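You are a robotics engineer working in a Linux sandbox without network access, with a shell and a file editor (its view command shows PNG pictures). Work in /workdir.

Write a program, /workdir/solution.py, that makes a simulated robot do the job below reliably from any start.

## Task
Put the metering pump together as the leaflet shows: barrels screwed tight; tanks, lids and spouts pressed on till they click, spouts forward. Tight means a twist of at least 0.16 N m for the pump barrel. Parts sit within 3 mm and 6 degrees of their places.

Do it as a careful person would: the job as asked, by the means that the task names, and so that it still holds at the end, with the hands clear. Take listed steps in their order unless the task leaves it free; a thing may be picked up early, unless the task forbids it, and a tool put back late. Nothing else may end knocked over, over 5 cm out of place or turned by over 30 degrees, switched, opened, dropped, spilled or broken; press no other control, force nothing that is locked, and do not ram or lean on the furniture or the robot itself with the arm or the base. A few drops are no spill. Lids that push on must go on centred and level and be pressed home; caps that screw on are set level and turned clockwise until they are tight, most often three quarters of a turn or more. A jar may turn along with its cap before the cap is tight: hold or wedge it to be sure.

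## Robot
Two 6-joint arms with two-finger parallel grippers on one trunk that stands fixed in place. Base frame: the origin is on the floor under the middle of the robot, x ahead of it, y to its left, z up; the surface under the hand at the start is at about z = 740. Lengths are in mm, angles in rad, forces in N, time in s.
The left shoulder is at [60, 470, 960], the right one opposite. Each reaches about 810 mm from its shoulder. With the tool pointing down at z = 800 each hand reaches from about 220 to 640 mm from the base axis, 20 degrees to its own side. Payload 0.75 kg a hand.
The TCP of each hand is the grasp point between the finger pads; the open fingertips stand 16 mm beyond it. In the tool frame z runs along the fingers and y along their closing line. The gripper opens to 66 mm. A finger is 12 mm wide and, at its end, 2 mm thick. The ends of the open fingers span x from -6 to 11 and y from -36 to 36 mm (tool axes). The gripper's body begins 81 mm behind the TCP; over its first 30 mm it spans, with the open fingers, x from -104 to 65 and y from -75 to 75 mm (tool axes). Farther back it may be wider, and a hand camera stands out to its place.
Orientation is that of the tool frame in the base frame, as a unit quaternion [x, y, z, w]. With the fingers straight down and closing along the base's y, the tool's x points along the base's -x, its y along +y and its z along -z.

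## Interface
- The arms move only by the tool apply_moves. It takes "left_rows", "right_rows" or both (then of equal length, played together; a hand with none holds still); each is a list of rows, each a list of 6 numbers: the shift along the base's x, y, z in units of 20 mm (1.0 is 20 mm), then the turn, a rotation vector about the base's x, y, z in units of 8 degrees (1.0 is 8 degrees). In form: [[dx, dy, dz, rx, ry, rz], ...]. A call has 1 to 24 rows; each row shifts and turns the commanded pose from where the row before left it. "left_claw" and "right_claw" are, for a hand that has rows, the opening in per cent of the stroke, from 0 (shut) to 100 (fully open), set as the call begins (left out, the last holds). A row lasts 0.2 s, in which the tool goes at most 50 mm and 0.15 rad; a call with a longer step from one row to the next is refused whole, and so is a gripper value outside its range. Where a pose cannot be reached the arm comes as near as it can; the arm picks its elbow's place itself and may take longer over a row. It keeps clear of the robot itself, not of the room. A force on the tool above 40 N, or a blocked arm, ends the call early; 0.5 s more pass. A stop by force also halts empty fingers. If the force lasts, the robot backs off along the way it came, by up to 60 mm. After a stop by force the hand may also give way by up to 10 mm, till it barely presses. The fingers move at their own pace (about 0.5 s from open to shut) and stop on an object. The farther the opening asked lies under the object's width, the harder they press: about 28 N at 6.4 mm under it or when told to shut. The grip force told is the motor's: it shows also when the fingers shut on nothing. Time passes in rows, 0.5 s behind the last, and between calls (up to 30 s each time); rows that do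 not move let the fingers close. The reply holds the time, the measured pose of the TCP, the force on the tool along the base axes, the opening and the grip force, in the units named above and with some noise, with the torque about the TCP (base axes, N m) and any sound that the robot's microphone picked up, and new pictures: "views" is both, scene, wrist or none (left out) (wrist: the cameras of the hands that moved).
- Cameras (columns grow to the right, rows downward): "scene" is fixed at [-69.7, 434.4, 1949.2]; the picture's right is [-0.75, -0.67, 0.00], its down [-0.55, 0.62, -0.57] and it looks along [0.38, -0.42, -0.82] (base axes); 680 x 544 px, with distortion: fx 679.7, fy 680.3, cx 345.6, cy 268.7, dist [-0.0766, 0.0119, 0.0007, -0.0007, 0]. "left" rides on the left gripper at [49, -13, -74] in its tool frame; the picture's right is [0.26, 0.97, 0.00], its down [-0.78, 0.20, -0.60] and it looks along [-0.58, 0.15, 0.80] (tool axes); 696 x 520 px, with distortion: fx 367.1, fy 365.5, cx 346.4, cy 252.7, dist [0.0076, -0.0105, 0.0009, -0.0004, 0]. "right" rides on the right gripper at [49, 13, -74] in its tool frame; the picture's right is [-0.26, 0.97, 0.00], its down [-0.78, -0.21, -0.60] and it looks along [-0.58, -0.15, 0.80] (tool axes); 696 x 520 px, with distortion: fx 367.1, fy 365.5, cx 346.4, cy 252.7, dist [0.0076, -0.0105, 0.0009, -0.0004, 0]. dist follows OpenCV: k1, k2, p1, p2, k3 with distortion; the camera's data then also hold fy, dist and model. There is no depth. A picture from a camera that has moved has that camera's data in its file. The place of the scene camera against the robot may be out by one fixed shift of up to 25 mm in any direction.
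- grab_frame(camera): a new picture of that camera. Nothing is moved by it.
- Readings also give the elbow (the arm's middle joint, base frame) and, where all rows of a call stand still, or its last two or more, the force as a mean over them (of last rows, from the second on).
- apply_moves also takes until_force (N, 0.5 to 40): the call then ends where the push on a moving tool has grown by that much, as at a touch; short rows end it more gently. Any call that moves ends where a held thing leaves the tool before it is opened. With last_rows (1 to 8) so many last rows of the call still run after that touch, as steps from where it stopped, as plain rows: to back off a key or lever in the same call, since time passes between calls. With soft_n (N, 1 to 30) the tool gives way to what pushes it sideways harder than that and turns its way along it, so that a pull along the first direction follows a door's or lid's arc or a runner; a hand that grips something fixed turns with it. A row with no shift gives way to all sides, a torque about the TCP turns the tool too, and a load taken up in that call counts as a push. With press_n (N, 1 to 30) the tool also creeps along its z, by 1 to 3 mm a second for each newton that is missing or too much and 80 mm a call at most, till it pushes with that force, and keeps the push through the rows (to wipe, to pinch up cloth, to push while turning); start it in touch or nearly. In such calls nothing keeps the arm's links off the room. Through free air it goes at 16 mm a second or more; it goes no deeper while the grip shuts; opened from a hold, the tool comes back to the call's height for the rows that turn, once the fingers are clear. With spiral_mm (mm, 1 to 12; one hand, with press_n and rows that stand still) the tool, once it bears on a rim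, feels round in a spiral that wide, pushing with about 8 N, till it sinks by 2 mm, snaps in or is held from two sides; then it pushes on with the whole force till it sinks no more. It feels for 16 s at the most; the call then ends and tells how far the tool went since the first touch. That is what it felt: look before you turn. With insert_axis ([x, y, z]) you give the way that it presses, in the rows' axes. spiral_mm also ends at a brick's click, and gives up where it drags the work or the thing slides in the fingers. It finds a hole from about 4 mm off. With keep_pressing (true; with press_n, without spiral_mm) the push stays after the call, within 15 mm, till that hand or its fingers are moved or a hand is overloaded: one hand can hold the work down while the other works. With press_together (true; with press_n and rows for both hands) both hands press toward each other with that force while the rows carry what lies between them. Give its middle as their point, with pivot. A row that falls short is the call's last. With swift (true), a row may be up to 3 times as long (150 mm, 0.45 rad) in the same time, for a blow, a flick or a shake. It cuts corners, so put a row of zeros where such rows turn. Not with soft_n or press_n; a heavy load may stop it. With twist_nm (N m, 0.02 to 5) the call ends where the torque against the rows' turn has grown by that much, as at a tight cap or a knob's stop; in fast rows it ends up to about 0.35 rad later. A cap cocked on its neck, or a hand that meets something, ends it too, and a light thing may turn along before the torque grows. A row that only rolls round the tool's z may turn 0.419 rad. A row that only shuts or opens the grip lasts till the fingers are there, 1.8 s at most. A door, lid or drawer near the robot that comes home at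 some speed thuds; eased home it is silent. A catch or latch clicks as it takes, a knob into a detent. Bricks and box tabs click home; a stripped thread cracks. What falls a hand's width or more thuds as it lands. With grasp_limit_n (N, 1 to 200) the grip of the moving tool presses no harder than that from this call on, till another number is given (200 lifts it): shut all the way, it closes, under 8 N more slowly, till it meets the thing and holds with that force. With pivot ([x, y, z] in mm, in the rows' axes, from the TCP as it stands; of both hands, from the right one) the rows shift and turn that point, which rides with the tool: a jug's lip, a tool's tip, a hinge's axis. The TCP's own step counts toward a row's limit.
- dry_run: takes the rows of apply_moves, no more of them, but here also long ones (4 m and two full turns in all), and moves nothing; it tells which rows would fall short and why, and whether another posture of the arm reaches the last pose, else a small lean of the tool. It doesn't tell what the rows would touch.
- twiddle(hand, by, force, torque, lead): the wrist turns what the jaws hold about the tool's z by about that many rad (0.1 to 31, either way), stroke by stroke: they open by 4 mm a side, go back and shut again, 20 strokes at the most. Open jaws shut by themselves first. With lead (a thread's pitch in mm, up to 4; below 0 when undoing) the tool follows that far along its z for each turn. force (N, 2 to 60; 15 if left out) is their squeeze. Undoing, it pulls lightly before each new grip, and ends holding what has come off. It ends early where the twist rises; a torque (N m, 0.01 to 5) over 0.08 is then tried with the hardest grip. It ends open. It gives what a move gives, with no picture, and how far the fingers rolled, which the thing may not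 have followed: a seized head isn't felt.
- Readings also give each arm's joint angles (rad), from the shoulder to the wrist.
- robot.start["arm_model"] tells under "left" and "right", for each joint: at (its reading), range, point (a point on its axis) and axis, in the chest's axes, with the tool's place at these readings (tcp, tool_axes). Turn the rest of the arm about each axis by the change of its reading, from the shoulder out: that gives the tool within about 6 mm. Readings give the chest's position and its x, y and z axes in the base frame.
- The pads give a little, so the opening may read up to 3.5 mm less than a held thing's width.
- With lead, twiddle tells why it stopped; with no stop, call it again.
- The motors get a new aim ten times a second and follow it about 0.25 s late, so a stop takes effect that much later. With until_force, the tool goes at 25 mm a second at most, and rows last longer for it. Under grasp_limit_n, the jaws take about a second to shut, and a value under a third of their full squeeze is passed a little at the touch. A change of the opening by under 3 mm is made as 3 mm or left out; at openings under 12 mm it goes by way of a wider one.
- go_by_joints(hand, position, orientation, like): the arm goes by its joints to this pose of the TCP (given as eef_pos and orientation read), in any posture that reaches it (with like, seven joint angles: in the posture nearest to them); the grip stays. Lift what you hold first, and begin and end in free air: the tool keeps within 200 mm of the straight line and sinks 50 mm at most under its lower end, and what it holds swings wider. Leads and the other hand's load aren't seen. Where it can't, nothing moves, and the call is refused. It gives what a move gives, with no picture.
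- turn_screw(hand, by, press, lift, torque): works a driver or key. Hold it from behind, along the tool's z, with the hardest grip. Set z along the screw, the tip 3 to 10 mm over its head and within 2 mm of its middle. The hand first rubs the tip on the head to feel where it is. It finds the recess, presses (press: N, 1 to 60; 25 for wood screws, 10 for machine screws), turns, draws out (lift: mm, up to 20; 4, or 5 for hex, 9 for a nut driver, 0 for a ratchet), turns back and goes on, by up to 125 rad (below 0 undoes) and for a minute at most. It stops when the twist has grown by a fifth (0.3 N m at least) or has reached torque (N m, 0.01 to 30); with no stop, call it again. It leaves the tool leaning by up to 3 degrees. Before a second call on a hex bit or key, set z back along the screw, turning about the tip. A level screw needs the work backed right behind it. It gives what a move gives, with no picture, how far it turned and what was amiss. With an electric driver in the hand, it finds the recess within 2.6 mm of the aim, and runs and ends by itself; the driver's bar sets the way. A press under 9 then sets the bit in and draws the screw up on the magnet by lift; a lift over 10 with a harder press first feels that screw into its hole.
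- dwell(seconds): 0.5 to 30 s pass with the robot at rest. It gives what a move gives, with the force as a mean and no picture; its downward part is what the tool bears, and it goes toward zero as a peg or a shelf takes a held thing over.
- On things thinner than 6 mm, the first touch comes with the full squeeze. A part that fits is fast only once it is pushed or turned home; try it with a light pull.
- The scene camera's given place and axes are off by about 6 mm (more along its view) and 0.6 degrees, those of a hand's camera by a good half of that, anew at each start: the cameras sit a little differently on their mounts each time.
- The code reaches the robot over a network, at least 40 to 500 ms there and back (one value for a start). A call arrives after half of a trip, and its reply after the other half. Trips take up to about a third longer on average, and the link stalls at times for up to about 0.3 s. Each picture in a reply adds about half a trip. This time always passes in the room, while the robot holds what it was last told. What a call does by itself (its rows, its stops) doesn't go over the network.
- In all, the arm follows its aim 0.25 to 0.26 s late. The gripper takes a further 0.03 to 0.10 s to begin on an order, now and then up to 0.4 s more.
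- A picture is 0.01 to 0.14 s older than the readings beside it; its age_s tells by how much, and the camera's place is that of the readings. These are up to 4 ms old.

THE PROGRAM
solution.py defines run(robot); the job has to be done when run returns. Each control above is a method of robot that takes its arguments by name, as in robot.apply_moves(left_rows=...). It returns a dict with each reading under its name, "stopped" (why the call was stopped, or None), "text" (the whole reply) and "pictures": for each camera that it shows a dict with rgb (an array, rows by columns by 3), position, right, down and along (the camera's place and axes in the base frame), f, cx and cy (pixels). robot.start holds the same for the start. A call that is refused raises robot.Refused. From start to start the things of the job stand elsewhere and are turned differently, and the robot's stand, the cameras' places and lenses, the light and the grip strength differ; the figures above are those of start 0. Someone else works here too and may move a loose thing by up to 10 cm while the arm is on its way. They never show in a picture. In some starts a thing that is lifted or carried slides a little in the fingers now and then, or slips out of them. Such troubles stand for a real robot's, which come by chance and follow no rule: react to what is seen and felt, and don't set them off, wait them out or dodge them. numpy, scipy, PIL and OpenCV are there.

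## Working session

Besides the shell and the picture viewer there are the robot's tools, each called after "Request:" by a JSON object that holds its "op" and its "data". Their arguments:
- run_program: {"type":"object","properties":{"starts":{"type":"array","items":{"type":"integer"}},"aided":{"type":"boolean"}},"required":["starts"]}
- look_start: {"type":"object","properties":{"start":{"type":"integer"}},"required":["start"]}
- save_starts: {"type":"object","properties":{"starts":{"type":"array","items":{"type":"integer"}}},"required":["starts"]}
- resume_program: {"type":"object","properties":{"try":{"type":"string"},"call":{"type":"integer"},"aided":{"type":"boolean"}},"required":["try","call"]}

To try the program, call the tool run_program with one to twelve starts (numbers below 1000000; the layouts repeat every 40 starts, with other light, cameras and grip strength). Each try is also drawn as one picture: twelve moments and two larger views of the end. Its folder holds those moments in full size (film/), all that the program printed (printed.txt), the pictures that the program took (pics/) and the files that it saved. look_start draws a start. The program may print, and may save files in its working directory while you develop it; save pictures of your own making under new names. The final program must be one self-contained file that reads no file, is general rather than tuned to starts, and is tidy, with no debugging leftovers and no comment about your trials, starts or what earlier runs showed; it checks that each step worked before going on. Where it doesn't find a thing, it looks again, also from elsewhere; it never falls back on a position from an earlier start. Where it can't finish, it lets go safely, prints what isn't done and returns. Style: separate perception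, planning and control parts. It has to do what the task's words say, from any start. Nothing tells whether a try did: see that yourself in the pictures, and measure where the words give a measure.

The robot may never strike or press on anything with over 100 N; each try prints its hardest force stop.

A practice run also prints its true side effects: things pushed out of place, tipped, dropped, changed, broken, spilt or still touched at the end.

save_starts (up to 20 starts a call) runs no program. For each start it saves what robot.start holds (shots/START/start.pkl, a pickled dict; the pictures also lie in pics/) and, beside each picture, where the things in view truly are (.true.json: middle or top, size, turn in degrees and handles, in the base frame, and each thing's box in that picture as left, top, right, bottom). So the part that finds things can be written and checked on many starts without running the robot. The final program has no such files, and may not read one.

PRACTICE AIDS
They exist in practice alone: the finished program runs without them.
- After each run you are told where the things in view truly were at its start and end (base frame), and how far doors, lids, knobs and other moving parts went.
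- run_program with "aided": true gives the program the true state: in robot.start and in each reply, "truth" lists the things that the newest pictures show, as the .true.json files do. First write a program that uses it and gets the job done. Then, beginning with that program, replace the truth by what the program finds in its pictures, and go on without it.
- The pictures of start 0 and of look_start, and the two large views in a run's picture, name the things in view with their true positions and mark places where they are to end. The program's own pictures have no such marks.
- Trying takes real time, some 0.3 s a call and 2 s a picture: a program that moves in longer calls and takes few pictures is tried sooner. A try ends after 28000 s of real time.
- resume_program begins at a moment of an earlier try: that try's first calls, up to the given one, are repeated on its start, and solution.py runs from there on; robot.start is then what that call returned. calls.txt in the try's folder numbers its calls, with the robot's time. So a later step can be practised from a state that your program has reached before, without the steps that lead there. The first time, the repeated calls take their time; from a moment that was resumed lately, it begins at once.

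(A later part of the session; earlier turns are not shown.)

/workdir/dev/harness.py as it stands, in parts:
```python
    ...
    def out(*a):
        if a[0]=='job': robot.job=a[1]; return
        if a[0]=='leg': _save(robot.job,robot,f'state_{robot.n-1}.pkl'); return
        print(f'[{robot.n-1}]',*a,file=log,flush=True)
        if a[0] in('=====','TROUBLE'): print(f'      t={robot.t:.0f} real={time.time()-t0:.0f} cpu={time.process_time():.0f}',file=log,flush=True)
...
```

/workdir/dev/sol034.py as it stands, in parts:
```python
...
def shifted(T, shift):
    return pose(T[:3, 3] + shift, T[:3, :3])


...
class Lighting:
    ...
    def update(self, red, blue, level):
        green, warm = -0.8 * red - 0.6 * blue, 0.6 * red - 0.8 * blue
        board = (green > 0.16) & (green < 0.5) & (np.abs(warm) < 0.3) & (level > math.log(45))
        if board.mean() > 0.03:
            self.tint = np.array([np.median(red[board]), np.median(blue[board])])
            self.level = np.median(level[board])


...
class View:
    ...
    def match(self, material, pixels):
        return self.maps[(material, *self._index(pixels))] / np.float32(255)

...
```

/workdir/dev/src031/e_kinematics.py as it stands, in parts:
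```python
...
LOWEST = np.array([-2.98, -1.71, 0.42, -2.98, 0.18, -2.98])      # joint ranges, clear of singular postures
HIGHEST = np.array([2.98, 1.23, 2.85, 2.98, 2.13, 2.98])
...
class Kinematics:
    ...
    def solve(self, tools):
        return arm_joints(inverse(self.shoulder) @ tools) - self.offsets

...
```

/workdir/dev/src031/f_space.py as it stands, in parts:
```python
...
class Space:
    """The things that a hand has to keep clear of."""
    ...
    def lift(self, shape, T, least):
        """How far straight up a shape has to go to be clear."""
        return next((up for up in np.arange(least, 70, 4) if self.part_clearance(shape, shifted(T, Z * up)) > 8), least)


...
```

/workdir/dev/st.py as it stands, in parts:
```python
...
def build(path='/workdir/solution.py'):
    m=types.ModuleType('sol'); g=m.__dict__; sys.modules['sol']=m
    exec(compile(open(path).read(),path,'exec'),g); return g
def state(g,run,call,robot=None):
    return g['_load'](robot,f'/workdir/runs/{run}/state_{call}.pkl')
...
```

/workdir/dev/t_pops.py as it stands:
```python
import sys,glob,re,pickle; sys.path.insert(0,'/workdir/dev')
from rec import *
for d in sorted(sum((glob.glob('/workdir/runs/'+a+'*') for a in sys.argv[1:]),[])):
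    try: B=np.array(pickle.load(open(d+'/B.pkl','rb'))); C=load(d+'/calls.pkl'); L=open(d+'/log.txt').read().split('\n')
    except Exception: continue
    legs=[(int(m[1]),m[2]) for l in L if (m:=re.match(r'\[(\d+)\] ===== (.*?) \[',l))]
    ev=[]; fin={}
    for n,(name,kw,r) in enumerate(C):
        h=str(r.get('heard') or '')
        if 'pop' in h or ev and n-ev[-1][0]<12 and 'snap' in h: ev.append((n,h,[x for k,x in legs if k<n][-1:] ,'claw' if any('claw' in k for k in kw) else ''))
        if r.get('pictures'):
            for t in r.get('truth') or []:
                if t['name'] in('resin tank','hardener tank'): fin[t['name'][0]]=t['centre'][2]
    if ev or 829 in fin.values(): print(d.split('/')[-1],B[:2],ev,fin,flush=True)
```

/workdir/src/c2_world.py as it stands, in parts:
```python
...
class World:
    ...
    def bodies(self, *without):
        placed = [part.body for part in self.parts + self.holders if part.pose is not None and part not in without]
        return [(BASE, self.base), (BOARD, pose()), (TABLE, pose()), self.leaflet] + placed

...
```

```bash
cd /workdir && sed -n 46,92p runs/036_start110/log.txt | cut -c1-200; echo; grep -E "TEST|pop|snap|=====|TROUBLE|TRUTH.*tank" runs/036_start116/log.txt | awk -F'[][]' '$2>500' | cut -c1-170 | grep -v "TEST shove [0-9] \|TEST shove 1[0-6]" | head -70
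```

```text
[93]    held 0.8 115 [-0.4  -0.07  0.11 -0.01  0.25 -0.01] | moved 0.8 115 [-0.41 -0.07  0.13  0.01  0.2   0.01]
[93]   -->  -1 [-18. -45.  30.] 0.2
[93]    aside [-43.5   11.52  34.5 ]
[95]       TRUTH pump barrel [-62, -36, 95] foot 66.0 tilt 1 yaw -77
[95]    held 0.78 113 [-0.15 -0.32  0.1  -0.09  0.16  0.  ] | moved 0.78 114 [-0.15 -0.32  0.07 -0.13  0.17  0.03]
[95]    base 0.83 288 [-0.04  0.15 -0.31  0.11 -0.07  0.02]
[98]       TRUTH pump barrel [-19, -46, 75] foot 46.0 tilt 1 yaw -78
[98]    held 0.71 82 [-0.3  -0.63  0.16 -0.32  0.27 -0.  ] | moved 0.71 82 [-0.36 -0.73  0.23 -0.3   0.27 -0.01]
[98]    base 0.77 272 [-0.11  0.02 -0.22 -0.01  0.   -0.06]
[100]     settle [0.51 1.28 0.76] [ 0.11 -0.22  0.06]
[101]     settle [-0.43  2.74  2.66] [ 0.41 -0.4   0.08]
[102]     settle [-0.4  -1.58 -6.23] [ 0.08 -0.31 -0.23]
[103]     settle [-1.18 -3.27 -4.06] [-0.38  0.2   0.18]
[104]     settle [-1.13 -3.51 -3.22] [-0.82  0.66  0.08]
[105]     settle [-1.2  -3.53 -2.77] [-1.04  0.72  0.15]
[106]     settle [-1.3  -3.58 -2.67] [-1.11  0.72 -0.1 ]
[107]     settle [-1.15 -3.47 -2.66] [-1.17  0.76  0.08]
[108]     lower 7.3 [-1.11 -3.41  9.33] [-5.3 -7.7  6.6] 
[109]     lower 5.3 [-1.12 -3.42  9.23] [-15.6 -17.2   5.4] 
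[110]     lower 3.3 [-1.07 -3.4   9.23] [-13.1 -16.6   6.7] 
[111]       TRUTH pump barrel [-18, -45, 64] foot 35.0 tilt 0 yaw -90
[111]    held 0.67 66 [-0.03  0.82 -3.25  0.12 -0.35 -0.07] | moved 0.72 72 [ 0.53  1.9  -3.82  0.63 -0.4  -0.03]
[111]    base 0.77 288 [ 0.21 -0.22 -0.1  -0.    0.03 -0.17]
[111]    missed [-0.81 -1.7   5.91]
[114]     settle [-0.47 -1.18 -5.1 ] [-0.16  0.18  0.01]
[115]     settle [2.66 1.26 1.31] [-0.06 -0.08 -0.1 ]
[116]     settle [2.88 1.81 1.39] [ 0.65 -0.27 -0.35]
[117]     settle [2.84 2.   1.5 ] [ 1.05 -0.68 -0.63]
[118]     settle [3.03 1.93 1.58] [ 1.19 -1.02 -0.34]
[119]     settle [3.11 2.38 1.36] [ 1.65 -1.32 -0.47]
[120]     settle [3.03 1.68 2.23] [ 1.89 -1.55 -0.44]
[121]     settle [2.84 1.45 2.31] [ 1.92 -1.59 -0.68]
[122]     lower 12.3 [ 2.75  1.45 14.31] [12.6 12.  -3.9] 
[123]     lower 10.3 [ 2.75  1.36 14.3 ] [ 3.   2.3 -4.5] 
[124]     lower 8.3 [ 2.85  1.36 14.31] [ 4.8  3.3 -2.1] 
[125]     lower 6.3 [ 2.84  1.35 14.21] [ 7.9  7.1 -0.4] 
[126]       TRUTH pump barrel [-16, -46, 64] foot 35.0 tilt 0 yaw -91; pump base [2, -1, 20] foot 0.0 tilt 0 yaw -89
[126]    held 0.22 28 [ 0.28 -0.29 -2.49  0.1  -0.43 -0.01] | moved 0.71 72 [ -0.67  -1.29 -12.11  -1.3    1.02  -0.01]
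[128]       TRUTH pump barrel [-22, -51, 64] foot 35.0 tilt 0 yaw -91; pump base [-3, -6, 20] foot 0.0 tilt 0 yaw -91
[128]    held 0.25 28 [ 0.5  -0.03 -2.07  0.01 -0.8  -0.  ] | moved 0.57 65 [  0.24   0.16 -13.82   0.55  -0.47  -0.01]
[128] TROUBLE the red barrel has slid in the fingers
      t=299 real=701 cpu=61
[129] TROUBLE the right arm was stopped (stopped in row 4 (right hand): the held thing left the tool; the commanded pose is now the measured one)
      t=302 real=705 cpu=61
[129] TROUBLE the red barrel slipped out of the fingers
      t=302 real=705 cpu=61
[138]   found red barrel 0.67

[510]       TRUTH resin tank [161, 200, 69] foot 21.0 tilt 0 yaw -49
[512]       TRUTH resin tank [45, 112, 137] foot 89.0 tilt 0 yaw -64
[515]       TRUTH resin tank [51, 46, 119] foot 72.0 tilt 1 yaw -64
[539]     press 20 [ 1.79 -1.03 -0.85] [-1.01  2.8  20.28] snap
[542] ===== hardener tank -1 0.4 [('right', 20, 44, [187, -176, -4]), ('right', 20, 44, [51, -44, 29])]
[547]       TRUTH resin tank [52, 45, 78] foot 30.0 tilt 0 yaw -65
[560]       TRUTH hardener tank [191, -175, 82] foot 34.0 tilt 1 yaw -41
[562]       TRUTH hardener tank [48, -111, 133] foot 85.0 tilt 0 yaw -11
[565]       TRUTH hardener tank [50, -46, 118] foot 70.0 tilt 1 yaw -11
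[587]     press 16 [-0.24  0.87 -1.51] [-3.67 -2.02 17.07] snap
[597] TEST shove 18 [10.6  -0.33  4.84] [-0.03  1.12  0.32] snap
[598] TEST shove 20 [13.56  1.33  4.69] [-0.26  1.06  0.14] snap
[603] ===== blue lid 1 1.9 [('left', 35, 57.6, [126, 310, 0]), ('left', 35, 57.6, [51, 44, 116])]
[607]       TRUTH hardener tank [52, -45, 78] foot 30.0 tilt 0 yaw -11
[617]       TRUTH tank lid [122, 308, 30] foot 21.0 tilt 1 yaw 90
[619]       TRUTH tank lid [52, 45, 159] foot 149.0 tilt 0 yaw 104
[622]       TRUTH tank lid [49, 45, 146] foot 137.0 tilt 1 yaw 105
[637] TEST shove 18 [-8.55  1.84  0.89] [ 1.78  1.29 -1.22] 
[638] TEST shove 20 [-6.54 -1.09  2.05] [ 3.44  2.68 -1.19] pop
[641]     press 4 [ 1.08 -0.17  1.13] [-4.35  4.85  5.08] pop
[642]     press 8 [ 1.19 -0.19  1.15] [-3.36  3.89  7.76] pop
[643]     press 12 [ 1.24 -0.11  1.02] [-6.7  7.5  9.1] pop
[644]     press 16 [ 1.66  0.03 -0.05] [-3.17  3.6  12.66] popsnap
[645]     press 20 [ 1.79 -0.04 -0.09] [-6.23  6.44 14.48] popsnap
[646]     press 24 [ 1.73  0.01 -0.1 ] [-2.83  3.63 18.46] popsnap
[647]     press 28 [ 2.34  0.41 -0.97] [-0.8   1.48 19.99] popsnapsnap
[650] ===== red lid -1 2.4 [('right', -10, 45.6, [154, -291, -3]), ('right', -10, 45.6, [51, -44, 118])]
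[656]       TRUTH tank lid [52, 45, 128] foot 118.0 tilt 0 yaw 105
[665]       TRUTH tank lid [159, -289, 11] foot -1.0 tilt 5 yaw 165
[667]       TRUTH tank lid [160, -289, 38] foot 25.0 tilt 5 yaw 165
[671]       TRUTH tank lid [77, -90, 161] foot 150.0 tilt 3 yaw -75
[674]       TRUTH tank lid [51, -46, 134] foot 123.0 tilt 3 yaw -75
[696]     press 28 [ 1.01  0.43 -2.34] [-1.01  1.47 25.53] snap
[706] TEST shove 18 [-30.31 -15.85  -1.2 ] [ 1.27 -0.04 -0.11] snap
[707] TEST shove 20 [-31.75 -16.64  -0.78] [ 2.62 -0.24 -0.13] snap
[712] ===== blue piston 1 0.7 [('right', 20, 12, [-64, -199, -1]), ('right', 20, 12, [-19, 45, 39])]
[716]       TRUTH strainer [54, -45, 47] foot 30.0 tilt 0 yaw -162; strainer [53, 45, 47] foot 30.0 tilt 0 yaw 7; hardener tank [54, -45, 78] foot 30.0 tilt 0 yaw -10; ta
[760] ===== red piston -1 0.0 [('right', 0, 12, [-67, -260, 1]), ('right', 0, 12, [-16, -45, 39])]
[810] TROUBLE the red piston did not go home
[848] TROUBLE the red piston did not go home
[903] TROUBLE the red piston did not go home
[945] TROUBLE the red piston did not go home
[957] ===== red piston -1 0.1 [('right', 10, 12, [-24, -193, 0]), ('right', 10, 12, [-17, -45, 39])]
[1004] ===== yoke 0 1.3 [('left', 35, 34, [35, 329, 0]), ('left', 35, 34, [-17, -1, 113])]
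[1040] TROUBLE the yoke has slid in the fingers
[1063] TROUBLE the yoke has slid in the fingers
[1135] TEST fake pop
[1135] ===== blue lid 1 1.2 [('left', 35, 57.6, [51, 44, 118]), ('left', 35, 57.6, [51, 44, 118])]
[1147]     press 4 [ 1.64 -0.14 -1.27] [-0.31  1.29  6.16] pop
[1148]     press 8 [ 1.97 -0.29 -1.23] [-0.39  1.36 10.27] pop
[1149]     press 12 [ 1.97 -0.61 -1.14] [-5.65  6.58 11.19] pop
[1150]     press 16 [ 1.91  0.38 -1.24] [-6.12  6.9  15.31] popsnap
[1151]     press 20 [ 1.94  0.4  -1.22] [-5.79  7.23 17.6 ] popsnap
[1152]     press 24 [ 2.1   0.32 -1.33] [ 0.95  0.87 23.28] popsnap
[1153]     press 28 [ 2.07  0.44 -1.23] [-6.63  7.03 22.97] popsnap
[1154]     press 32 [ 2.15  0.36 -1.29] [-1.92  2.75 28.19] popsnap
[1155]     press 36 [ 2.27  0.32 -1.22] [-12.53  12.63  27.78] popsnap
[1156]     press 40 [ 2.27  0.33 -1.23] [-8.69  9.34 31.65] popsnap
[1157]     wiggle [ 2.3   0.26 -1.27] [-20.28  19.16  26.05] popsnap
[1158]     wiggle [ 2.65  0.09 -1.54] [ 1.17 -1.1  35.9 ] popsnap
[1159]     wiggle [ 2.61  0.12 -1.55] [ 5.43 -3.73 34.74] popsnap
[1160]     wiggle [ 2.5   0.07 -1.33] [-15.82  16.86  24.65] popsnap
[1161]     wiggle [ 2.55  0.02 -1.44] [-4.89  5.6  29.35] popsnap
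[1164] ===== blue lid 1 1.2 [('left', 35, 57.6, [51, 44, 118]), ('left', 35, 57.6, [51, 44, 118])]
[1166]       TRUTH resin tank [54, 44, 78] foot 30.0 tilt 0 yaw -65; tank lid [54, 44, 128] foot 118.0 tilt 0 yaw 104; pump base [2, -1, 20] foot 0.0 tilt 0 yaw -90
[1190] ===== red lid -1 0.3 [('right', 20, 45.6, [54, -44, 118]), ('right', 20, 45.6, [54, -44, 118])]
[1221] ===== spout -1 2.3 [('left', 35, 20, [-27, 296, 0]), ('left', 35, 20, [-66, -21, 29])]
[1284]     press 20 [-0.25 -0.18  0.84] [-9.62 15.51 21.41] snap
[1295] ===== spout 1 5.4 [('left', 25, 20, [186, 341, 0]), ('left', 25, 20, [27, 240, 0]), ('left', 35, 20, [27, 240, 0]), ('left', 35, 20, [-65, 19, 29])]
[1320] ===== spout 1 2.2 [('left', 35, 20, [28, 240, 0]), ('left', 35, 20, [-65, 19, 29])]
```

```bash
cd /workdir && awk -F'[][]' '$2>=940 && $2<=1010' runs/036_start128/log.txt | grep -v settle | cut -c1-170 | head -50; timeout 300 python dev/t_pops.py 036
```

```text
[941]    refit blue lid 0.96 0.97 68 True [ 0.04  0.13 -0.06 -0.33  0.    0.01]
[944]    reached [ 1.76 -0.87  0.37 -0.05  0.03 -0.04]
[946]    shut 55.9 57.6 33.2 [ 2.62 -0.52  0.1   0.08 -0.09 -0.11]
[947]       TRUTH tank lid [21, 296, 10] foot 0.0 tilt 1 yaw -127
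[947]    standing 0.86 55 [ 0.4   0.47  0.17 -0.78 -0.48  0.  ]
[949]       TRUTH tank lid [19, 299, 31] foot 22.0 tilt 1 yaw -127
[949]    held 0.91 77 [ 0.19  0.14 -0.11  0.18 -0.3  -0.  ] | moved 0.91 77 [ 0.25  0.21 -0.14  0.22 -0.33 -0.  ]
[949]   -->  1 [ 51.2   45.46 118.98] 2.2
[949]    aside [ 0.  0. 31.]
[952]       TRUTH tank lid [53, 46, 163] foot 154.0 tilt 0 yaw 143
[952]    held 0.87 73 [ 0.14 -0.21 -0.29 -0.2  -0.12 -0.  ] | moved 0.87 73 [ 0.21 -0.26 -0.32 -0.23 -0.15 -0.  ]
[952]    base 0.0 0 [0. 0. 0. 0. 0. 0.]
[952]    refit resin tank 0.38 0.49 94 False [-0.11  0.07 -0.01 -0.19 -0.05 -0.  ]
[955]       TRUTH tank lid [49, 47, 141] foot 131.0 tilt 1 yaw 143
[955]    held 0.87 74 [ 0.06 -0.08 -0.29 -0.23 -0.15 -0.  ] | moved 0.87 74 [ 0.06 -0.07 -0.29 -0.23 -0.15 -0.  ]
[955]    base 1.0 3 [-0.01  0.   -0.    0.    0.   -0.  ]
[955]    refit resin tank 0.38 0.49 76 False [-0.15 -0.05 -0.41 -0.29 -0.29  0.  ]
[962]     lower 5.6 [-0.31  0.07  5.66] [ 2.6 -3.1  2.9] 
[963]     lower 3.6 [-0.02 -0.04  4.8 ] [ 4.7 -3.6  3.9] 
[964]     lower 1.6 [ 0.46 -0.03  2.72] [ 8.4 -6.6  2.9] 
[965]     lower -0.4 [-0.17  0.16  0.61] [-3.8  1.5  3.1] pop
[966]     lower -2.4 [0.06 0.14 0.7 ] [ 1.8 -0.8  4. ] pop
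[967]     lower -4.4 [0.41 0.06 0.42] [-1.8  1.4  4.6] pop
[968]     lower -6.4 [ 0.76 -0.15  0.31] [-7.3  4.8  5.3] pop
[969]     press 4 [ 1.15 -0.6  -0.07] [-11.81   8.4    7.72] pop
[970]     press 8 [ 1.41 -0.9  -0.38] [-12.87   8.97  10.51] pop
[971]     press 12 [ 1.42 -0.81 -1.3 ] [-1.85  1.38 14.13] popsnap
[972]     press 16 [ 1.49 -0.99 -1.29] [ 4.4  -2.91 18.58] popsnapsnap
[975] ===== red lid -1 1.7 [('right', 35, 45.6, [-3, -336, 0]), ('right', 35, 45.6, [50, -44, 118])]
[980]       TRUTH tank lid [51, 46, 128] foot 118.0 tilt 0 yaw 143
[980]    refit red lid 0.89 0.89 62 True [-0.04  0.07  0.46  0.18 -0.06  0.  ]
[980]    refit blue piston 0.53 0.66 81 True [ 0.06  0.1  -0.05  0.21 -0.06  0.  ]
[980]    refit red piston 0.55 0.58 83 True [-0.07 -0.37 -0.06  0.01  0.15  0.  ]
[983]    refit red lid 0.97 0.97 78 True [-0.01 -0.2  -0.45 -0.32  0.12 -0.03]
[985]    reached [ 0.49 -0.68  0.25  0.1  -0.1   0.13]
[987]    shut 44.4 45.6 33.0 [-0.32 -0.23 -1.8   0.38 -0.15 -0.15]
[988]    standing 0.81 49 [-0.17  0.58 -0.22 -0.03  0.65 -0.  ]
[990]       TRUTH tank lid [-7, -335, 31] foot 21.0 tilt 1 yaw 171
[990]    held 0.85 70 [ 0.04  0.19 -0.07  0.01 -0.01 -0.  ] | moved 0.85 70 [ 0.04  0.27 -0.1   0.07 -0.   -0.  ]
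[990]   -->  -1 [ 50.89 -44.54 119.  ] 0.5
[990]    aside [ 0.  0. 31.]
[993]       TRUTH tank lid [53, -46, 153] foot 143.0 tilt 1 yaw 95
[993]    held 0.83 69 [ 0.03 -0.04 -0.12 -0.18  0.15 -0.  ] | moved 0.83 70 [-0.1  -0.1  -0.05 -0.26  0.28 -0.01]
[993]    base 0.96 17 [ 0.14  0.01  0.03  0.   -0.   -0.  ]
[993]    refit hardener tank 0.58 0.76 131 True [-0.08  0.08 -0.11  0.01 -0.01 -0.  ]
[996]       TRUTH tank lid [50, -44, 147] foot 137.0 tilt 1 yaw 95
[996]    held 0.78 64 [ 0.14 -0.   -0.17  0.06  0.12 -0.  ] | moved 0.8 64 [ 0.29  0.04 -0.24  0.15 -0.01 -0.03]
[996]    base 0.98 25 [-0.17 -0.1  -0.05 -0.    0.    0.01]
[996]    refit hardener tank 0.33 0.43 121 True [-0.29 -0.1  -0.39  0.28 -0.48  0.  ]
[1001]     lower 6.6 [-0.03 -0.19  6.75] [4.6 2.2 3.8] 
036_start110 [485.  50.] [(981, 'pop', ['blue lid 1 0.9'], ''), (984, 'snap', ['blue lid 1 0.9'], 'claw')] {'r': 827.0, 'h': 828.0}
036_start116 [485. -50.] [(638, 'pop', ['blue lid 1 1.9'], ''), (644, 'snap', ['blue lid 1 1.9'], ''), (647, 'snap', ['blue lid 1 1.9'], ''), (1144, 'pop', ['blue lid 1 1.2'], 'claw'), (1150, 'snap', ['blue lid 1 1.2'], ''), (1162, 'pop', ['blue lid 1 1.2'], ''), (1163, 'snap', ['blue lid 1 1.2'], 'claw')] {'r': 828.0, 'h': 828.0}
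036_start121 [ 435. -100.] [(914, 'pop', ['blue lid 1 0.9'], 'claw'), (921, 'snap', ['blue lid 1 0.9'], ''), (1059, 'pop', ['spout -1 3.1'], '')] {'r': 827.0, 'h': 828.0}
036_start128 [585. -50.] [(965, 'pop', ['blue lid 1 4.2'], ''), (971, 'snap', ['blue lid 1 4.2'], ''), (972, 'snap', ['blue lid 1 4.2'], '')] {'r': 828.0, 'h': 828.0}
036_start137 [ 385. -150.] [(588, 'pop', ['blue lid 1 2.2'], ''), (589, 'snap', ['blue lid 1 2.2'], 'claw')] {'r': 827.0, 'h': 828.0}
```

```bash
cd /workdir && sed -n 1,56p src/e_kinematics.py; sed -n 125,179p src/f_space.py; cat > dev/t_129.py <<'E'
import sys; sys.path.insert(0,'/workdir/dev')
from st import *
g=build(); globals().update({k:v for k,v in g.items() if not k.startswith('__')})
np.set_printoptions(precision=3,suppress=True,linewidth=160)
job=state(g,'036_start129',779); h=job.hands; w=job.world; a=h.arm; k=a.kinematics
print(a.q,LOWEST,HIGHEST,sep='\n')
for dz in (0,4,8,12,18,25,40): print(dz,k.solve(shifted(a.tool,Z*dz)))
print(k.solve(h.taken.tool), Space(w.bodies()).lift(h.part.kind.shape,h.held_pose,15))
E
python dev/t_129.py
```

```text
from d2_tracking import *
# =============================================================================================
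# Kinematics and its calibration
# =============================================================================================

UPPER_ARM, FOREARM, HAND, ELBOW_KINK = 305.8, 300.0, 199.7, 0.196
LOWEST = np.array([-2.98, -1.71, 0.42, -2.98, 0.18, -2.98])      # joint ranges, clear of singular postures
HIGHEST = np.array([2.98, 1.23, 2.85, 2.98, 2.13, 2.98])
RESERVE = np.array([0.08, 0.015, 0.1, 0.08, 0.08, 0.08])         # what plans leave of them for corrections
JOINT_SIGNS = {"left": np.array([-1, 1, 1, -1, 1, -1]), "right": np.ones(6)}


def arm_chain(q):
    """The joints' points and axes and the tool's pose, from the shoulder."""
    R = rot_z(q[0])
    axes = [Z, R[:, 1], R[:, 1]]
    elbow = R @ rot_y(q[1] + ELBOW_KINK)[:, 2] * UPPER_ARM
    R = R @ rot_y(q[1] + q[2])
    wrist = elbow + R[:, 2] * FOREARM
    R = R @ rot_z(q[3])
    axes += [R[:, 2], R[:, 1]]
    R = R @ rot_y(q[4]) @ rot_z(q[5])
    return np.array([0 * Z, 0 * Z, elbow, wrist, wrist, wrist]), np.array([*axes, R[:, 2]]), \
        pose(wrist + R[:, 2] * HAND, R)


def jacobian(q):
    points, axes, tool = arm_chain(q)
    return np.vstack([np.cross(axes, tool[:3, 3] - points).T, axes.T])


def weight_torques(q):
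    """What the arm's own weight puts on each joint (N mm)."""
    points, axes, tool = arm_chain(q)
    torques = np.zeros(6)
    for joints, weight, centre in ((2, 7.85, points[2] * 2 / 3), (3, 7.36, 0.4 * points[2] + 0.6 * points[3]),
                                   (6, 7.36, move(tool, [-5, 0, -120]))):
        torques[:joints] -= weight * np.cross(axes, centre - points)[:joints, 2]
    return torques


def arm_joints(tools):
    """Joint angles for one or many tool poses from the shoulder; nan where out of reach."""
    wrist = tools[..., :3, 3] - tools[..., :3, 2] * HAND
    azimuth, radius = np.arctan2(wrist[..., 1], wrist[..., 0]), np.hypot(wrist[..., 0], wrist[..., 1])
    cosine = ((wrist ** 2).sum(-1) - UPPER_ARM ** 2 - FOREARM ** 2) / (2 * UPPER_ARM * FOREARM)
    bend = np.arccos(np.where(cosine < 1, cosine, np.nan))
    lean = np.arctan2(radius, wrist[..., 2]) - np.arctan2(FOREARM * np.sin(bend), UPPER_ARM + FOREARM * cosine)
    ca, sa, cs, ss = np.cos(azimuth), np.sin(azimuth), np.cos(lean + bend), np.sin(lean + bend)
    forearm = np.stack([np.stack(axis, -1) for axis in
                        ((ca * cs, sa * cs, -ss), (-sa, ca, 0 * ca), (ca * ss, sa * ss, cs))], -2)
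    M = forearm @ tools[..., :3, :3]
    return np.stack([azimuth, lean - ELBOW_KINK, bend + ELBOW_KINK, np.arctan2(M[..., 1, 2], M[..., 0, 2]),
                     np.arccos(np.clip(M[..., 2, 2], -1, 1)), np.arctan2(M[..., 2, 1], -M[..., 2, 0])], -1)


        inward = unit((kinematics.shoulder - tool)[:3, 3] * [1, 1, 0])
        ways = (Z, 0), (-tool[:3, 2], 20), (unit(Z + inward / 2), 30), (unit(Z + inward), 40), (inward, 80)
        for way, extra in ways:
            last = q
            for distance in (40, 80, 120, 160, 210):
                via = kinematics.solve(shifted(tool, way * distance))
                if not (in_range(via) and clear(last, via, margin) and gap(via) > margin):
                    break
                found.append((distance + extra, via))
                last = via
        return found

    if min(gap(start, HEADROOM), gap(end, HEADROOM)) > 20 and clear(start, end, 20, HEADROOM):
        return [end]
    ends = exits(start), exits(end)
    for margin, floor in ((20, HEADROOM), (20, -np.inf), (11, -np.inf)):
        pairs = itertools.product(*([way for way in ways if gap(way[1], floor) > margin] for ways in ends))
        for (out, first), (back, last) in sorted(pairs, key=lambda pair: pair[0][0] + pair[1][0])[:150]:
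            if clear(first, last, margin, floor):
                return [first] * (out > 0) + [last] + [end] * (back > 0)
    return None


def hand_attitudes(azimuths, pitches):
    """Tool axes that lean from straight down by each pitch toward each azimuth."""
    return np.array([rot_z(azimuth) @ rot_y(-pitch) @ DOWN for azimuth in azimuths for pitch in pitches])


def straightness(q):
    """0 for a well bent elbow and wrist, and 1 for each of them that is straight."""
    return ramp(q[..., 2], 0.85, 0.4) ** 2 + ramp(q[..., 4], 0.7, 0.2) ** 2


def posture_cost(q):
    """Low for postures in the middle of the ranges, with the wrist little twisted."""
    return np.where(in_range(q), 0.5 * q[..., 3] ** 2 + 0.12 * q[..., 5] ** 2 + 3 * straightness(q), np.inf)


def viewpoint(kinematics, space, target, distance, opening, load=None, turn=0.0, pitch=0.0):
    """A clear posture from which the camera sees a target beside the fingers; or None.

    The hand is as nearly as it can be turned and pitched as asked against the arm's plane.
    """
    out = target - kinematics.shoulder[:3, 3]
    turns, pitches = np.radians(np.arange(-120, 121, 15)), np.radians(np.arange(-30, 61, 7.5))
    tools = np.tile(pose(), (len(turns) * len(pitches), 1, 1))
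    tools[:, :3, :3] = hand_attitudes(math.atan2(out[1], out[0]) + turns, pitches)
    spot = move(kinematics.mount, unit(np.array([0, -0.33, 1])) * distance)
    tools[:, :3, 3] = target - tools[:, :3, :3] @ spot
    postures = kinematics.solve(tools)
    cost = 0.3 * posture_cost(postures) + (2 * (turns[:, None] - turn) ** 2 + 6 * (pitches - pitch) ** 2).ravel()
    for k in np.argsort(cost)[:np.isfinite(cost).sum()]:
        if space.clearance(kinematics, postures[k], opening, load, HEADROOM) > 24:
            return postures[k]
    return None
[-0.732  1.035  0.473 -0.447  1.113  0.661]
[-2.98 -1.71  0.42 -2.98  0.18 -2.98]
[2.98 1.23 2.85 2.98 2.13 2.98]
0 [-0.732  1.035  0.473 -0.447  1.113  0.661]
4 [-0.732  1.039  0.453 -0.444  1.128  0.654]
8 [-0.732  1.043  0.43  -0.441  1.145  0.647]
12 [-0.732  1.049  0.405 -0.438  1.163  0.639]
18 [-0.732  1.063  0.358 -0.433  1.194  0.626]
25 [-0.732  1.097  0.265 -0.426  1.248  0.604]
40 [-0.732    nan    nan    nan    nan    nan]
[-0.041  0.732  1.597 -1.12   0.746  1.972] 23
```

```bash
cd /workdir && awk -F'[][]' '$2>=770 && $2<=850' runs/036_start116/log.txt | cut -c1-175 | head -100
```

```text
[771]    shut 10.6 12 33.6 [-0.44 -0.59 -1.56 -0.14  0.05  0.06]
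[772]    standing 0.34 40 [-1.57  0.88 -0.1   0.53 -0.45 -0.01]
[774]       TRUTH piston [-62, -259, 70] foot 25.0 tilt 1 yaw 91
[774]    held 0.36 56 [ 1.51  0.06  0.27 -0.07 -1.15 -0.04] | moved 0.35 55 [ 1.66  0.12 -0.39 -0.13 -0.95 -0.01]
[774]   -->  -1 [-16.83 -45.54  39.88] 0.0
[774]    aside [ 22.88 -38.75  72.4 ]
[777]       TRUTH piston [9, -84, 156] foot 111.0 tilt 1 yaw 91
[777]    held 0.37 56 [ 1.95  0.08  0.21 -0.12 -1.57 -0.06] | moved 0.41 60 [ 2.53  0.27 -2.31 -0.26 -1.1  -0.01]
[777]    base 0.85 181 [-0.92 -0.21 -0.94 -0.01  0.06  0.09]
[777]    refit red barrel 0.84 0.86 66 True [ 0.14 -0.19  0.07  0.11  0.04 -0.  ]
[780]       TRUTH piston [-16, -46, 138] foot 93.0 tilt 2 yaw 91
[780]    held 0.28 38 [ 0.13 -0.92  0.94 -0.65 -0.    0.03] | moved 0.28 37 [ 0.32 -0.91  0.11 -0.88  0.02  0.03]
[780]    base 0.92 254 [-0.22  0.37 -0.15  0.03  0.02  0.02]
[780]    refit red barrel 0.87 0.93 37 True [ 0.01  0.06  0.07 -0.03 -0.    0.  ]
[782]     settle [0.32 2.6  1.98] [ 0.47 -0.22  0.43]
[783]     settle [-1.69 -0.54 -6.54] [0.05 0.07 0.13]
[784]     settle [-1.49 -0.58 -2.56] [-0.15  0.26  0.33]
[785]     settle [1.88 0.87 1.81] [ 0.22 -0.19  0.21]
[786]     settle [-0.19  0.05  0.3 ] [ 0.15 -0.03  0.05]
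[787]     lower 48.2 [-0.81 -0.12 46.8 ] [-0.2  0.9  3. ] 
[788]     lower 46.2 [-0.83 -0.09 45.9 ] [0.7 2.8 3. ] 
[789]     lower 44.2 [-0.71 -0.11 44.32] [0.8 2.5 4.2] 
[790]     lower 42.2 [-1.07 -0.37 40.31] [3.9 4.5 4.3] 
[791]     lower 40.2 [-0.78 -0.02 37.78] [3.6 5.5 4. ] 
[792]     lower 35.2 [-0.91  0.12 34.87] [0.6 2.2 3.6] 
[793]     lower 30.2 [-1.33  0.13 29.92] [0.2 2.3 4.1] 
[794]     lower 25.2 [-1.39 -0.09 25.09] [0.8 2.6 4.4] 
[795]     lower 20.2 [-1.28  0.16 19.9 ] [0.9 2.3 4.5] 
[796]     lower 15.2 [-1.42  0.14 14.89] [0.2 2.5 4.2] 
[797]     lower 10.2 [-1.72 -0.11  9.99] [0.4 2.1 4. ] 
[798]     lower 5.2 [-1.33  0.1   5.13] [-0.4  1.8  4.7] 
[799]     lower 3.2 [-1.05  0.35  4.63] [ 3.7  3.8 10.5] 
[800]     lower 1.2 [-0.67  0.93  4.33] [ 4.2  6.6 13.6] 
[801]     press 4 [-0.81  0.91  4.24] [-7.27 -4.4   9.73] 
[802]     press 8 [-0.71  1.08  4.15] [-2.66  0.38 13.77] 
[803]     press 12 [-0.76  1.01  3.97] [-7.63 -5.08 15.05] 
[804]     press 16 [-0.67  1.13  3.84] [-7.7  -5.21 17.14] 
[805]     press 20 [-0.65  1.14  3.66] [-5.91 -3.45 20.14] 
[806]     wiggle [-0.81  0.98  3.77] [-12.39  -8.26  18.23] 
[807]     wiggle [-0.73  1.19  3.76] [-8.69 -5.87 18.67] 
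[808]     wiggle [-0.68  1.26  3.19] [ 5.44  7.35 21.62] 
[809]     wiggle [-0.73  0.91  3.15] [ 4.48  6.91 21.7 ] 
[810]     wiggle [-0.73  0.81  3.15] [-1.54  1.41 20.  ] 
[810] TROUBLE the red piston did not go home
[812]       TRUTH piston [-14, -45, 140] foot 94.0 tilt 2 yaw 88
[812]    held 0.44 65 [ 0.06 -1.58  0.3  -0.74  0.21  0.03] | moved 0.44 64 [ 0.04 -1.58  0.33 -0.73  0.21  0.02]
[812]   -->  -1 [-17.62 -45.65  39.66] 0.0
[812]    aside [12.27 21.78 72.4 ]
[814]       TRUTH piston [-3, -25, 155] foot 109.0 tilt 2 yaw 118
[814]    held 0.4 63 [ 0.93 -1.25  0.45 -0.69 -0.32  0.03] | moved 0.4 62 [ 0.91 -1.27  0.6  -0.63 -0.37  0.03]
[814]    base 0.98 224 [ 2.27  1.54 -0.89  0.24  0.08 -0.03]
[814]    refit red barrel 0.62 0.63 61 True [ 0.04  0.02  0.05 -0.    0.02  0.  ]
[817]       TRUTH piston [-14, -44, 138] foot 92.0 tilt 2 yaw 118
[817]    held 0.37 54 [ 0.61 -1.69  1.54 -1.34 -0.29  0.02] | moved 0.36 53 [ 0.67 -1.67  1.3  -1.41 -0.28  0.02]
[817]    base 0.99 288 [-1.56 -1.26 -0.13  0.03 -0.    0.04]
[817]    refit red barrel 0.76 0.81 45 True [-0.05  0.08  0.05 -0.04 -0.02 -0.  ]
[819]     settle [-0.31 -0.48  0.26] [ 0.18 -0.43 -0.19]
[820]     settle [0.04 2.68 2.01] [ 0.7  -0.39 -0.24]
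[821]     settle [-1.16  1.65  1.77] [ 0.82 -0.41 -0.09]
[822]     settle [-1.01 -1.73 -4.37] [ 0.05 -0.04  0.04]
[823]     settle [-0.57 -1.37 -3.73] [ 0.28 -0.24 -0.5 ]
[824]     settle [ 1.78 -0.23  1.43] [ 0.24 -0.36 -0.12]
[825]     settle [-0.35 -0.95 -1.72] [ 0.12 -0.17 -0.14]
[826]     settle [-0.95 -1.26 -3.78] [-0.34  0.05 -0.21]
[827]     lower 44.1 [-1.01 -1.23 45.58] [-5.7 -2.3  2.1] 
[828]     lower 42.1 [-0.59 -0.97 43.93] [-2.3 -0.4  2.8] 
[829]     lower 40.1 [-0.43 -0.77 42.34] [0.9 2.4 3.8] 
[830]     lower 35.1 [-0.63 -0.83 39.36] [0.6 2.1 3.5] 
[831]     lower 30.1 [-0.73 -1.04 32.63] [1.5 2.6 3.4] 
[832]     lower 25.1 [-0.71 -0.76 29.86] [-0.3  0.7  9. ] 
[833]     press 4 [-1.19 -0.69 22.36] [3.06 4.52 4.33] 
[834]     press 8 [-2.43 -2.33 18.39] [1.96 2.98 3.24] 
[835]     press 12 [-4.55 -4.78 12.49] [-7.35 -6.23  0.08] 
[836]     press 16 [-4.49 -5.22 10.64] [-3.13 -1.52  2.15] 
[837]     press 20 [-5.16 -5.68  8.26] [-6.94 -5.27  2.92] 
[838]     press 24 [-5.24 -5.72  5.91] [2.05 3.39 6.52] 
[839]     press 28 [-5.7  -5.73  4.45] [-1.37  0.22  8.27] 
[840]     press 32 [-5.65 -5.76  4.27] [-0.33  1.19 12.1 ] 
[841]     press 36 [-5.59 -5.79  4.03] [-4.15 -2.45 13.85] 
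[842]     press 40 [-5.66 -5.95  3.97] [-6.53 -3.63 15.47] 
[843]     press 44 [-5.28 -5.93  3.78] [-2.41  0.66 19.27] 
[844]     wiggle [-5.27 -6.2   4.02] [-7.63 -5.41 13.96] 
[845]     wiggle [-5.21 -6.04  4.07] [ 4.78  5.42 17.94] 
[846]     wiggle [-5.49 -5.95  3.97] [ 9.19 10.1  18.07] 
[847]     wiggle [-5.57 -6.06  3.98] [ 9.35 12.04 17.81] 
[848]     wiggle [-5.73 -6.19  4.01] [-4.18 -1.09 13.27] 
[848] TROUBLE the red piston did not go home
[850]       TRUTH piston [-16, -46, 143] foot 97.0 tilt 2 yaw 117
[850]    held 0.34 46 [-0.1  -2.    1.7  -1.84  0.09  0.05] | moved 0.33 45 [-0.18 -1.78  1.02 -2.06  0.48  0.05]
[850]   -->  -1 [-16.92 -45.61  39.62] 0.2
[850]    aside [-0.27 25.   72.4 ]
```

```bash
cd /workdir && grep -n -E "TROUBLE|stopped" runs/036_start128/log.txt runs/036_start137/log.txt runs/036_start134/log.txt | cut -c1-150; python - <<'E'
import glob,re,numpy as np
G=(0.9,0.7,0.6,0.5,0.4,0.4,0.4,0.4); out=[]
for f in glob.glob('/workdir/runs/03[036]*/log.txt'):
    seq=[]; last=None
    for l in list(open(f))+['[0] x']:
        m=re.match(r'\[(\d+)\]\s+settle \[(.*?)\]',l)
        if m and (last is None or int(m[1])==last+1) and len(seq)<8: seq.append(np.array(m[2].split(),float)); last=int(m[1]); continue
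        if seq:
            off=-sum((g*np.clip(s,-4,4) for g,s in zip(G,seq[:-1])),np.zeros(3)); e=np.linalg.norm(seq[-1]*[1,1,.2])
            out.append((len(seq),e,np.hypot(*off[:2]),off[2],min(s[2] for s in seq),seq[-1][2]))
        seq=[np.array(m[2].split(),float)] if m else []; last=int(m[1]) if m else None
o=np.array(out); print(len(o))
for name,sel in (('conv',o[:,1]<1.2),('not',o[:,1]>=1.2)):
    s=o[sel]; print(name,len(s),'lat off',np.percentile(s[:,2],[50,90,99,100]).round(1),'z off',np.percentile(s[:,3],[0,1,10,50,90,99,100]).round(1),'min z',np.percentile(s[:,4],[0,1,10,50]).round(1),'last z',np.percentile(s[:,5],[0,1,10,50,90]).round(1))
E
```

```text
runs/036_start128/log.txt:155:[285]     stroke stopped [ 2.9  0.3 -4.9]
runs/036_start128/log.txt:415:[656] TROUBLE the strainer has slid in the fingers
runs/036_start128/log.txt:847:[1113] TROUBLE the red piston did not go home
runs/036_start137/log.txt:285:[437] TROUBLE the strainer did not go home
runs/036_start134/log.txt:274:[460] TROUBLE the strainer has slid in the fingers
runs/036_start134/log.txt:287:[468] TROUBLE the strainer has slid in the fingers
runs/036_start134/log.txt:295:[473] TROUBLE the strainer has slid in the fingers
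runs/036_start134/log.txt:303:[478] TROUBLE the strainer has slid in the fingers
817
conv 656 lat off [1.1 2.3 3.7 4.1] z off [-6.2 -3.9 -1.6  0.1  2.8  4.7  6.5] min z [-9.9 -6.6 -3.7 -1.6] last z [-4.8 -3.4 -1.5 -0.   1.3]
not 161 lat off [1.2 2.3 3.7 9.3] z off [-3.4 -2.5 -1.   0.5  3.6  5.7  6.1] min z [-9.9 -8.5 -4.4 -2.4] last z [-6.8 -5.6 -3.  -0.5  1.9]
```

```bash
cd /workdir && for f in runs/02[4-9]*/log.txt runs/03*/log.txt; do grep -B1 "did not go home" $f | grep -v "^--" | paste - - | sed -E "s#^#$(basename $(dirname $f)) #" | cut -c1-170; done; awk -F'[][]' '$2>=415 && $2<=442' runs/036_start137/log.txt | cut -c1-175 | grep -v settle; awk -F'[][]' '$2>=445 && $2<=495' runs/036_start134/log.txt | cut -c1-175 | grep -v settle | head -60
```

```text
027_start20 [592]     wiggle [ 1.97  0.8  30.34] [-8.99 -9.91 10.54] 	[593] TROUBLE the blue piston did not go home
029_start18 [981]     wiggle [2.56 1.49 8.59] [ 2.11 -1.9  18.92] 	[981] TROUBLE the yoke did not go home
030_start44 [580]     regrip [ 0.36 -0.08 -0.34 -0.07 -0.07  0.07]	[582] TROUBLE the blue barrel did not go home
036_start116 [810]     wiggle [-0.73  0.81  3.15] [-1.54  1.41 20.  ] 	[810] TROUBLE the red piston did not go home
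036_start116 [848]     wiggle [-5.73 -6.19  4.01] [-4.18 -1.09 13.27] 	[848] TROUBLE the red piston did not go home
036_start116 [903]     wiggle [-3.82 -6.93  3.19] [-5.23 -4.5  14.31] 	[903] TROUBLE the red piston did not go home
036_start116 [945]     wiggle [-0.62  1.07  4.26] [-7.81 -6.01 14.38] 	[945] TROUBLE the red piston did not go home
036_start128 [1113]     wiggle [-5.63 -4.19  7.24] [-3.33 -2.68  9.44] 	[1113] TROUBLE the red piston did not go home
036_start137 [437]     wiggle [0.53 0.13 2.49] [ 0.72  1.98 18.96] 	[437] TROUBLE the strainer did not go home
[416]       TRUTH strainer [51, -45, 68] foot 51.0 tilt 0 yaw 176
[416]    held 0.69 25 [-0.22 -0.03 -1.64 -0.18  0.4   0.  ] | moved 0.72 26 [-0.17 -0.02 -1.9  -0.26  0.53 -0.01]
[416]    base 0.76 158 [-0.02  0.14 -0.08  0.02 -0.01 -0.07]
[422]     lower 12.2 [-0.59 -0.32 11.77] [2.2 2.3 4.3] 
[423]     lower 10.2 [-0.51 -0.56  9.06] [1.8 1.3 3.2] 
[424]     lower 8.2 [-0.31 -0.56  7.28] [0.8 0.9 3.7] 
[425]     lower 6.2 [ 0.01 -0.26  4.88] [0.9 1.3 3.9] 
[426]     lower 4.2 [-0.12 -0.33  3.6 ] [2.8 2.9 3.9] 
[427]     lower 2.2 [-0.24 -0.63  2.89] [-1.1  0.   6.7] 
[428]     lower 0.2 [ 0.19 -0.42  2.7 ] [ 2.3  1.9 11.8] 
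[429]     press 4 [0.43 0.11 2.79] [-4.48 -2.56 12.17] 
[430]     press 8 [0.43 0.1  2.7 ] [-3.68 -1.89 14.5 ] 
[431]     press 12 [0.58 0.14 2.65] [-7.14 -4.61 17.03] 
[432]     press 16 [0.52 0.11 2.68] [-6.55 -4.13 19.17] 
[433]     wiggle [0.59 0.06 2.7 ] [-8.27 -4.58 18.09] 
[434]     wiggle [0.62 0.22 2.65] [-5.85 -4.46 17.46] 
[435]     wiggle [0.52 0.22 2.55] [ 5.16  3.51 19.78] 
[436]     wiggle [0.55 0.14 2.49] [ 4.84  5.13 19.73] 
[437]     wiggle [0.53 0.13 2.49] [ 0.72  1.98 18.96] 
[437] TROUBLE the strainer did not go home
[439]       TRUTH strainer [52, -46, 64] foot 47.0 tilt 1 yaw 176
[439]    held 0.75 30 [-0.65 -0.38 -3.07 -0.66  1.1  -0.  ] | moved 0.77 30 [-0.23 -0.29 -4.48 -0.94  1.52 -0.01]
[439]   -->  -1 [ 51.76 -45.1   29.07] 0.0
[439]    aside [ 0.   0.  35.7]
[441]       TRUTH strainer [53, -45, 83] foot 66.0 tilt 0 yaw -154
[441]    held 0.75 34 [-0.56 -0.41 -3.05 -0.81  0.92  0.01] | moved 0.78 35 [-0.29 -0.19 -4.33 -1.36  1.16  0.03]
[441]    base 0.8 165 [-0.16  0.19 -0.74  0.07  0.04  0.09]
[446]    shut 10.4 12 32.7 [ 0.72  0.35  1.14 -0.1  -0.14 -0.33]
[447]    standing 0.74 14 [-0.29  0.01  0.14 -0.08 -0.07 -0.  ]
[449]       TRUTH strainer [5, -340, 41] foot 24.0 tilt 1 yaw -147
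[449]    held 0.85 15 [-0.08  0.09  0.95 -0.08 -0.   -0.01] | moved 0.85 17 [-1.48 -0.32  0.9  -0.73  2.56 -0.  ]
[449]   -->  1 [52.46 44.84 29.74] 2.6
[449]    aside [-35.63  37.16  35.7 ]
[453]       TRUTH strainer [15, 82, 82] foot 65.0 tilt 1 yaw 29
[453]    held 0.27 4 [ 0.05 -0.01  0.01  0.02 -0.02 -0.  ] | moved 0.38 16 [  9.37   2.39   1.03   4.22 -17.3    0.1 ]
[455]       TRUTH strainer [16, 81, 97] foot 80.0 tilt 1 yaw 29
[455]    held 0.5 11 [-0.21 -0.09  0.51 -0.15  0.49 -0.01] | moved 0.37 14 [  7.18   1.79   1.32   3.26 -13.18   0.11]
[455]    base 0.88 361 [ 0.1  -0.41 -0.02 -0.04 -0.07 -0.13]
[458]       TRUTH strainer [53, 45, 67] foot 50.0 tilt 0 yaw 30
[458]    held 0.4 5 [-0.35 -0.22  0.19 -0.28  0.94 -0.01] | moved 0.66 13 [ 3.37  0.93  0.87  1.48 -5.81  0.01]
[460]       TRUTH strainer [54, 44, 83] foot 66.0 tilt 1 yaw 29
[460]    held 0.62 7 [ 0.2   0.03  0.53  0.05 -0.07 -0.  ] | moved 0.56 17 [-5.07 -1.35  0.73 -2.64  9.53 -0.01]
[460] TROUBLE the strainer has slid in the fingers
[461]       TRUTH strainer [54, 45, 85] foot 68.0 tilt 0 yaw 29
[461]    held 0.52 15 [ 0.12 -0.06  0.21 -0.05 -0.27  0.02] | moved 0.65 12 [ 3.21  0.73  0.36  1.51 -6.03 -0.  ]
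[461]   -->  1 [52.69 44.36 30.01] 3.1
[461]    aside [ 0.   0.  35.7]
[463]       TRUTH strainer [54, 46, 83] foot 65.0 tilt 10 yaw 15
[463]    held 0.74 20 [-0.29  0.09 -0.05  0.02  0.57  0.01] | moved 0.76 21 [-0.35  0.23 -2.23  0.06  1.48  0.02]
[463]    base 0.77 266 [ 0.02 -0.18  0.17 -0.02 -0.09  0.04]
[466]       TRUTH strainer [55, 46, 67] foot 49.0 tilt 10 yaw 14
[466]    held 0.47 13 [-0.56  0.13  0.04  0.01  1.    0.01] | moved 0.61 24 [-6.22  0.26  0.32  0.23 11.69  0.02]
[468]       TRUTH strainer [55, 44, 83] foot 65.0 tilt 10 yaw 14
[468]    held 0.58 16 [ 0.01 -0.02 -0.19  0.01 -0.02 -0.  ] | moved 0.72 30 [-6.98  0.31  0.33  0.33 13.25 -0.02]
[468] TROUBLE the strainer has slid in the fingers
[469]    held 0.64 26 [ 0.34 -0.   -0.15 -0.04 -0.65  0.  ] | moved 0.64 26 [ 0.27 -0.02 -0.25 -0.08 -0.47 -0.  ]
[469]   -->  None [-117.  -64.    0.] 4.9
[471]       TRUTH strainer [-113, -69, 51] foot 32.0 tilt 22 yaw -45
[471]    held 0.28 12 [ 0.05  0.02 -0.25 -0.12 -0.05 -0.  ] | moved 0.75 19 [  6.69 -10.7   -0.69 -19.69 -11.34  -0.18]
[473]       TRUTH strainer [18, -229, 17] foot 0.0 tilt 0 yaw 107; strainer [-114, -69, 67] foot 49.0 tilt 22 yaw -45
[473]    held 0.28 12 [ 0.04 -0.03 -0.26 -0.13 -0.07  0.  ] | moved 0.56 18 [  8.27 -13.97   6.03 -30.04 -17.14   0.06]
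[473] TROUBLE the strainer has slid in the fingers
[474]    held 0.55 19 [-0.05  0.37 -0.19  0.71  0.32  0.06] | moved 0.79 18 [-1.8   3.5  -5.56  9.75  5.61 -0.03]
[474]   -->  None [-117.  -64.    0.] 3.8
[476]       TRUTH strainer [-116, -61, 51] foot 33.0 tilt 11 yaw -76
[476]    held 0.38 11 [-0.16  0.01 -2.35  0.81 -0.04 -0.02] | moved 0.79 16 [ 0.18  7.43 -9.05 12.42 -0.19 -0.02]
[478]       TRUTH strainer [-117, -63, 65] foot 47.0 tilt 10 yaw -78
[478]    held 0.29 8 [-0.22  0.06 -2.98  0.85 -0.05 -0.03] | moved 0.81 15 [ 0.13  7.25 -8.93 12.62 -0.17 -0.01]
[478] TROUBLE the strainer has slid in the fingers
[479]    held 0.71 14 [-0.03 -0.35  0.16 -0.58 -0.01 -0.  ] | moved 0.77 15 [ 0.17 -1.69 -4.02 -4.36 -0.07  0.03]
[479]   -->  None [-117. -128.    0.] 1.1
[481]       TRUTH strainer [-116, -131, 54] foot 37.0 tilt 1 yaw -93
[481]    held 0.44 10 [ 0.01 -0.49  1.3  -0.42  0.08  0.01] | moved 0.38 13 [ 0.98  3.55  0.97  6.48 -1.77  0.01]
[484]     lower 2.9 [-1.22 -0.65  2.44] [-1.  -1.   3.2] 
[485]     lower 0.9 [-0.51 -0.88  0.77] [0.5 0.8 2.7] 
[486]     lower -1.1 [-0.12 -0.34 -1.09] [2.1 2.9 1.6] 
[487]     lower -3.1 [-0.57 -1.09 -3.81] [ 1.2 -0.7  3.4] 
[488]     lower -5.1 [-0.74 -1.06 -4.61] [-2.4 -1.8  5.7] 
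[489]     lower -7.1 [-0.65 -1.06 -4.69] [-2.9 -2.2  8.8] 
[490]     lower -9.1 [-0.56 -1.07 -4.78] [-3.6 -2.9 10.7] 
[493] ===== strainer 1 1.8 [('left', 40, 12, [-117, -129, -4]), ('left', 40, 12, [52, 44, 30])]
```

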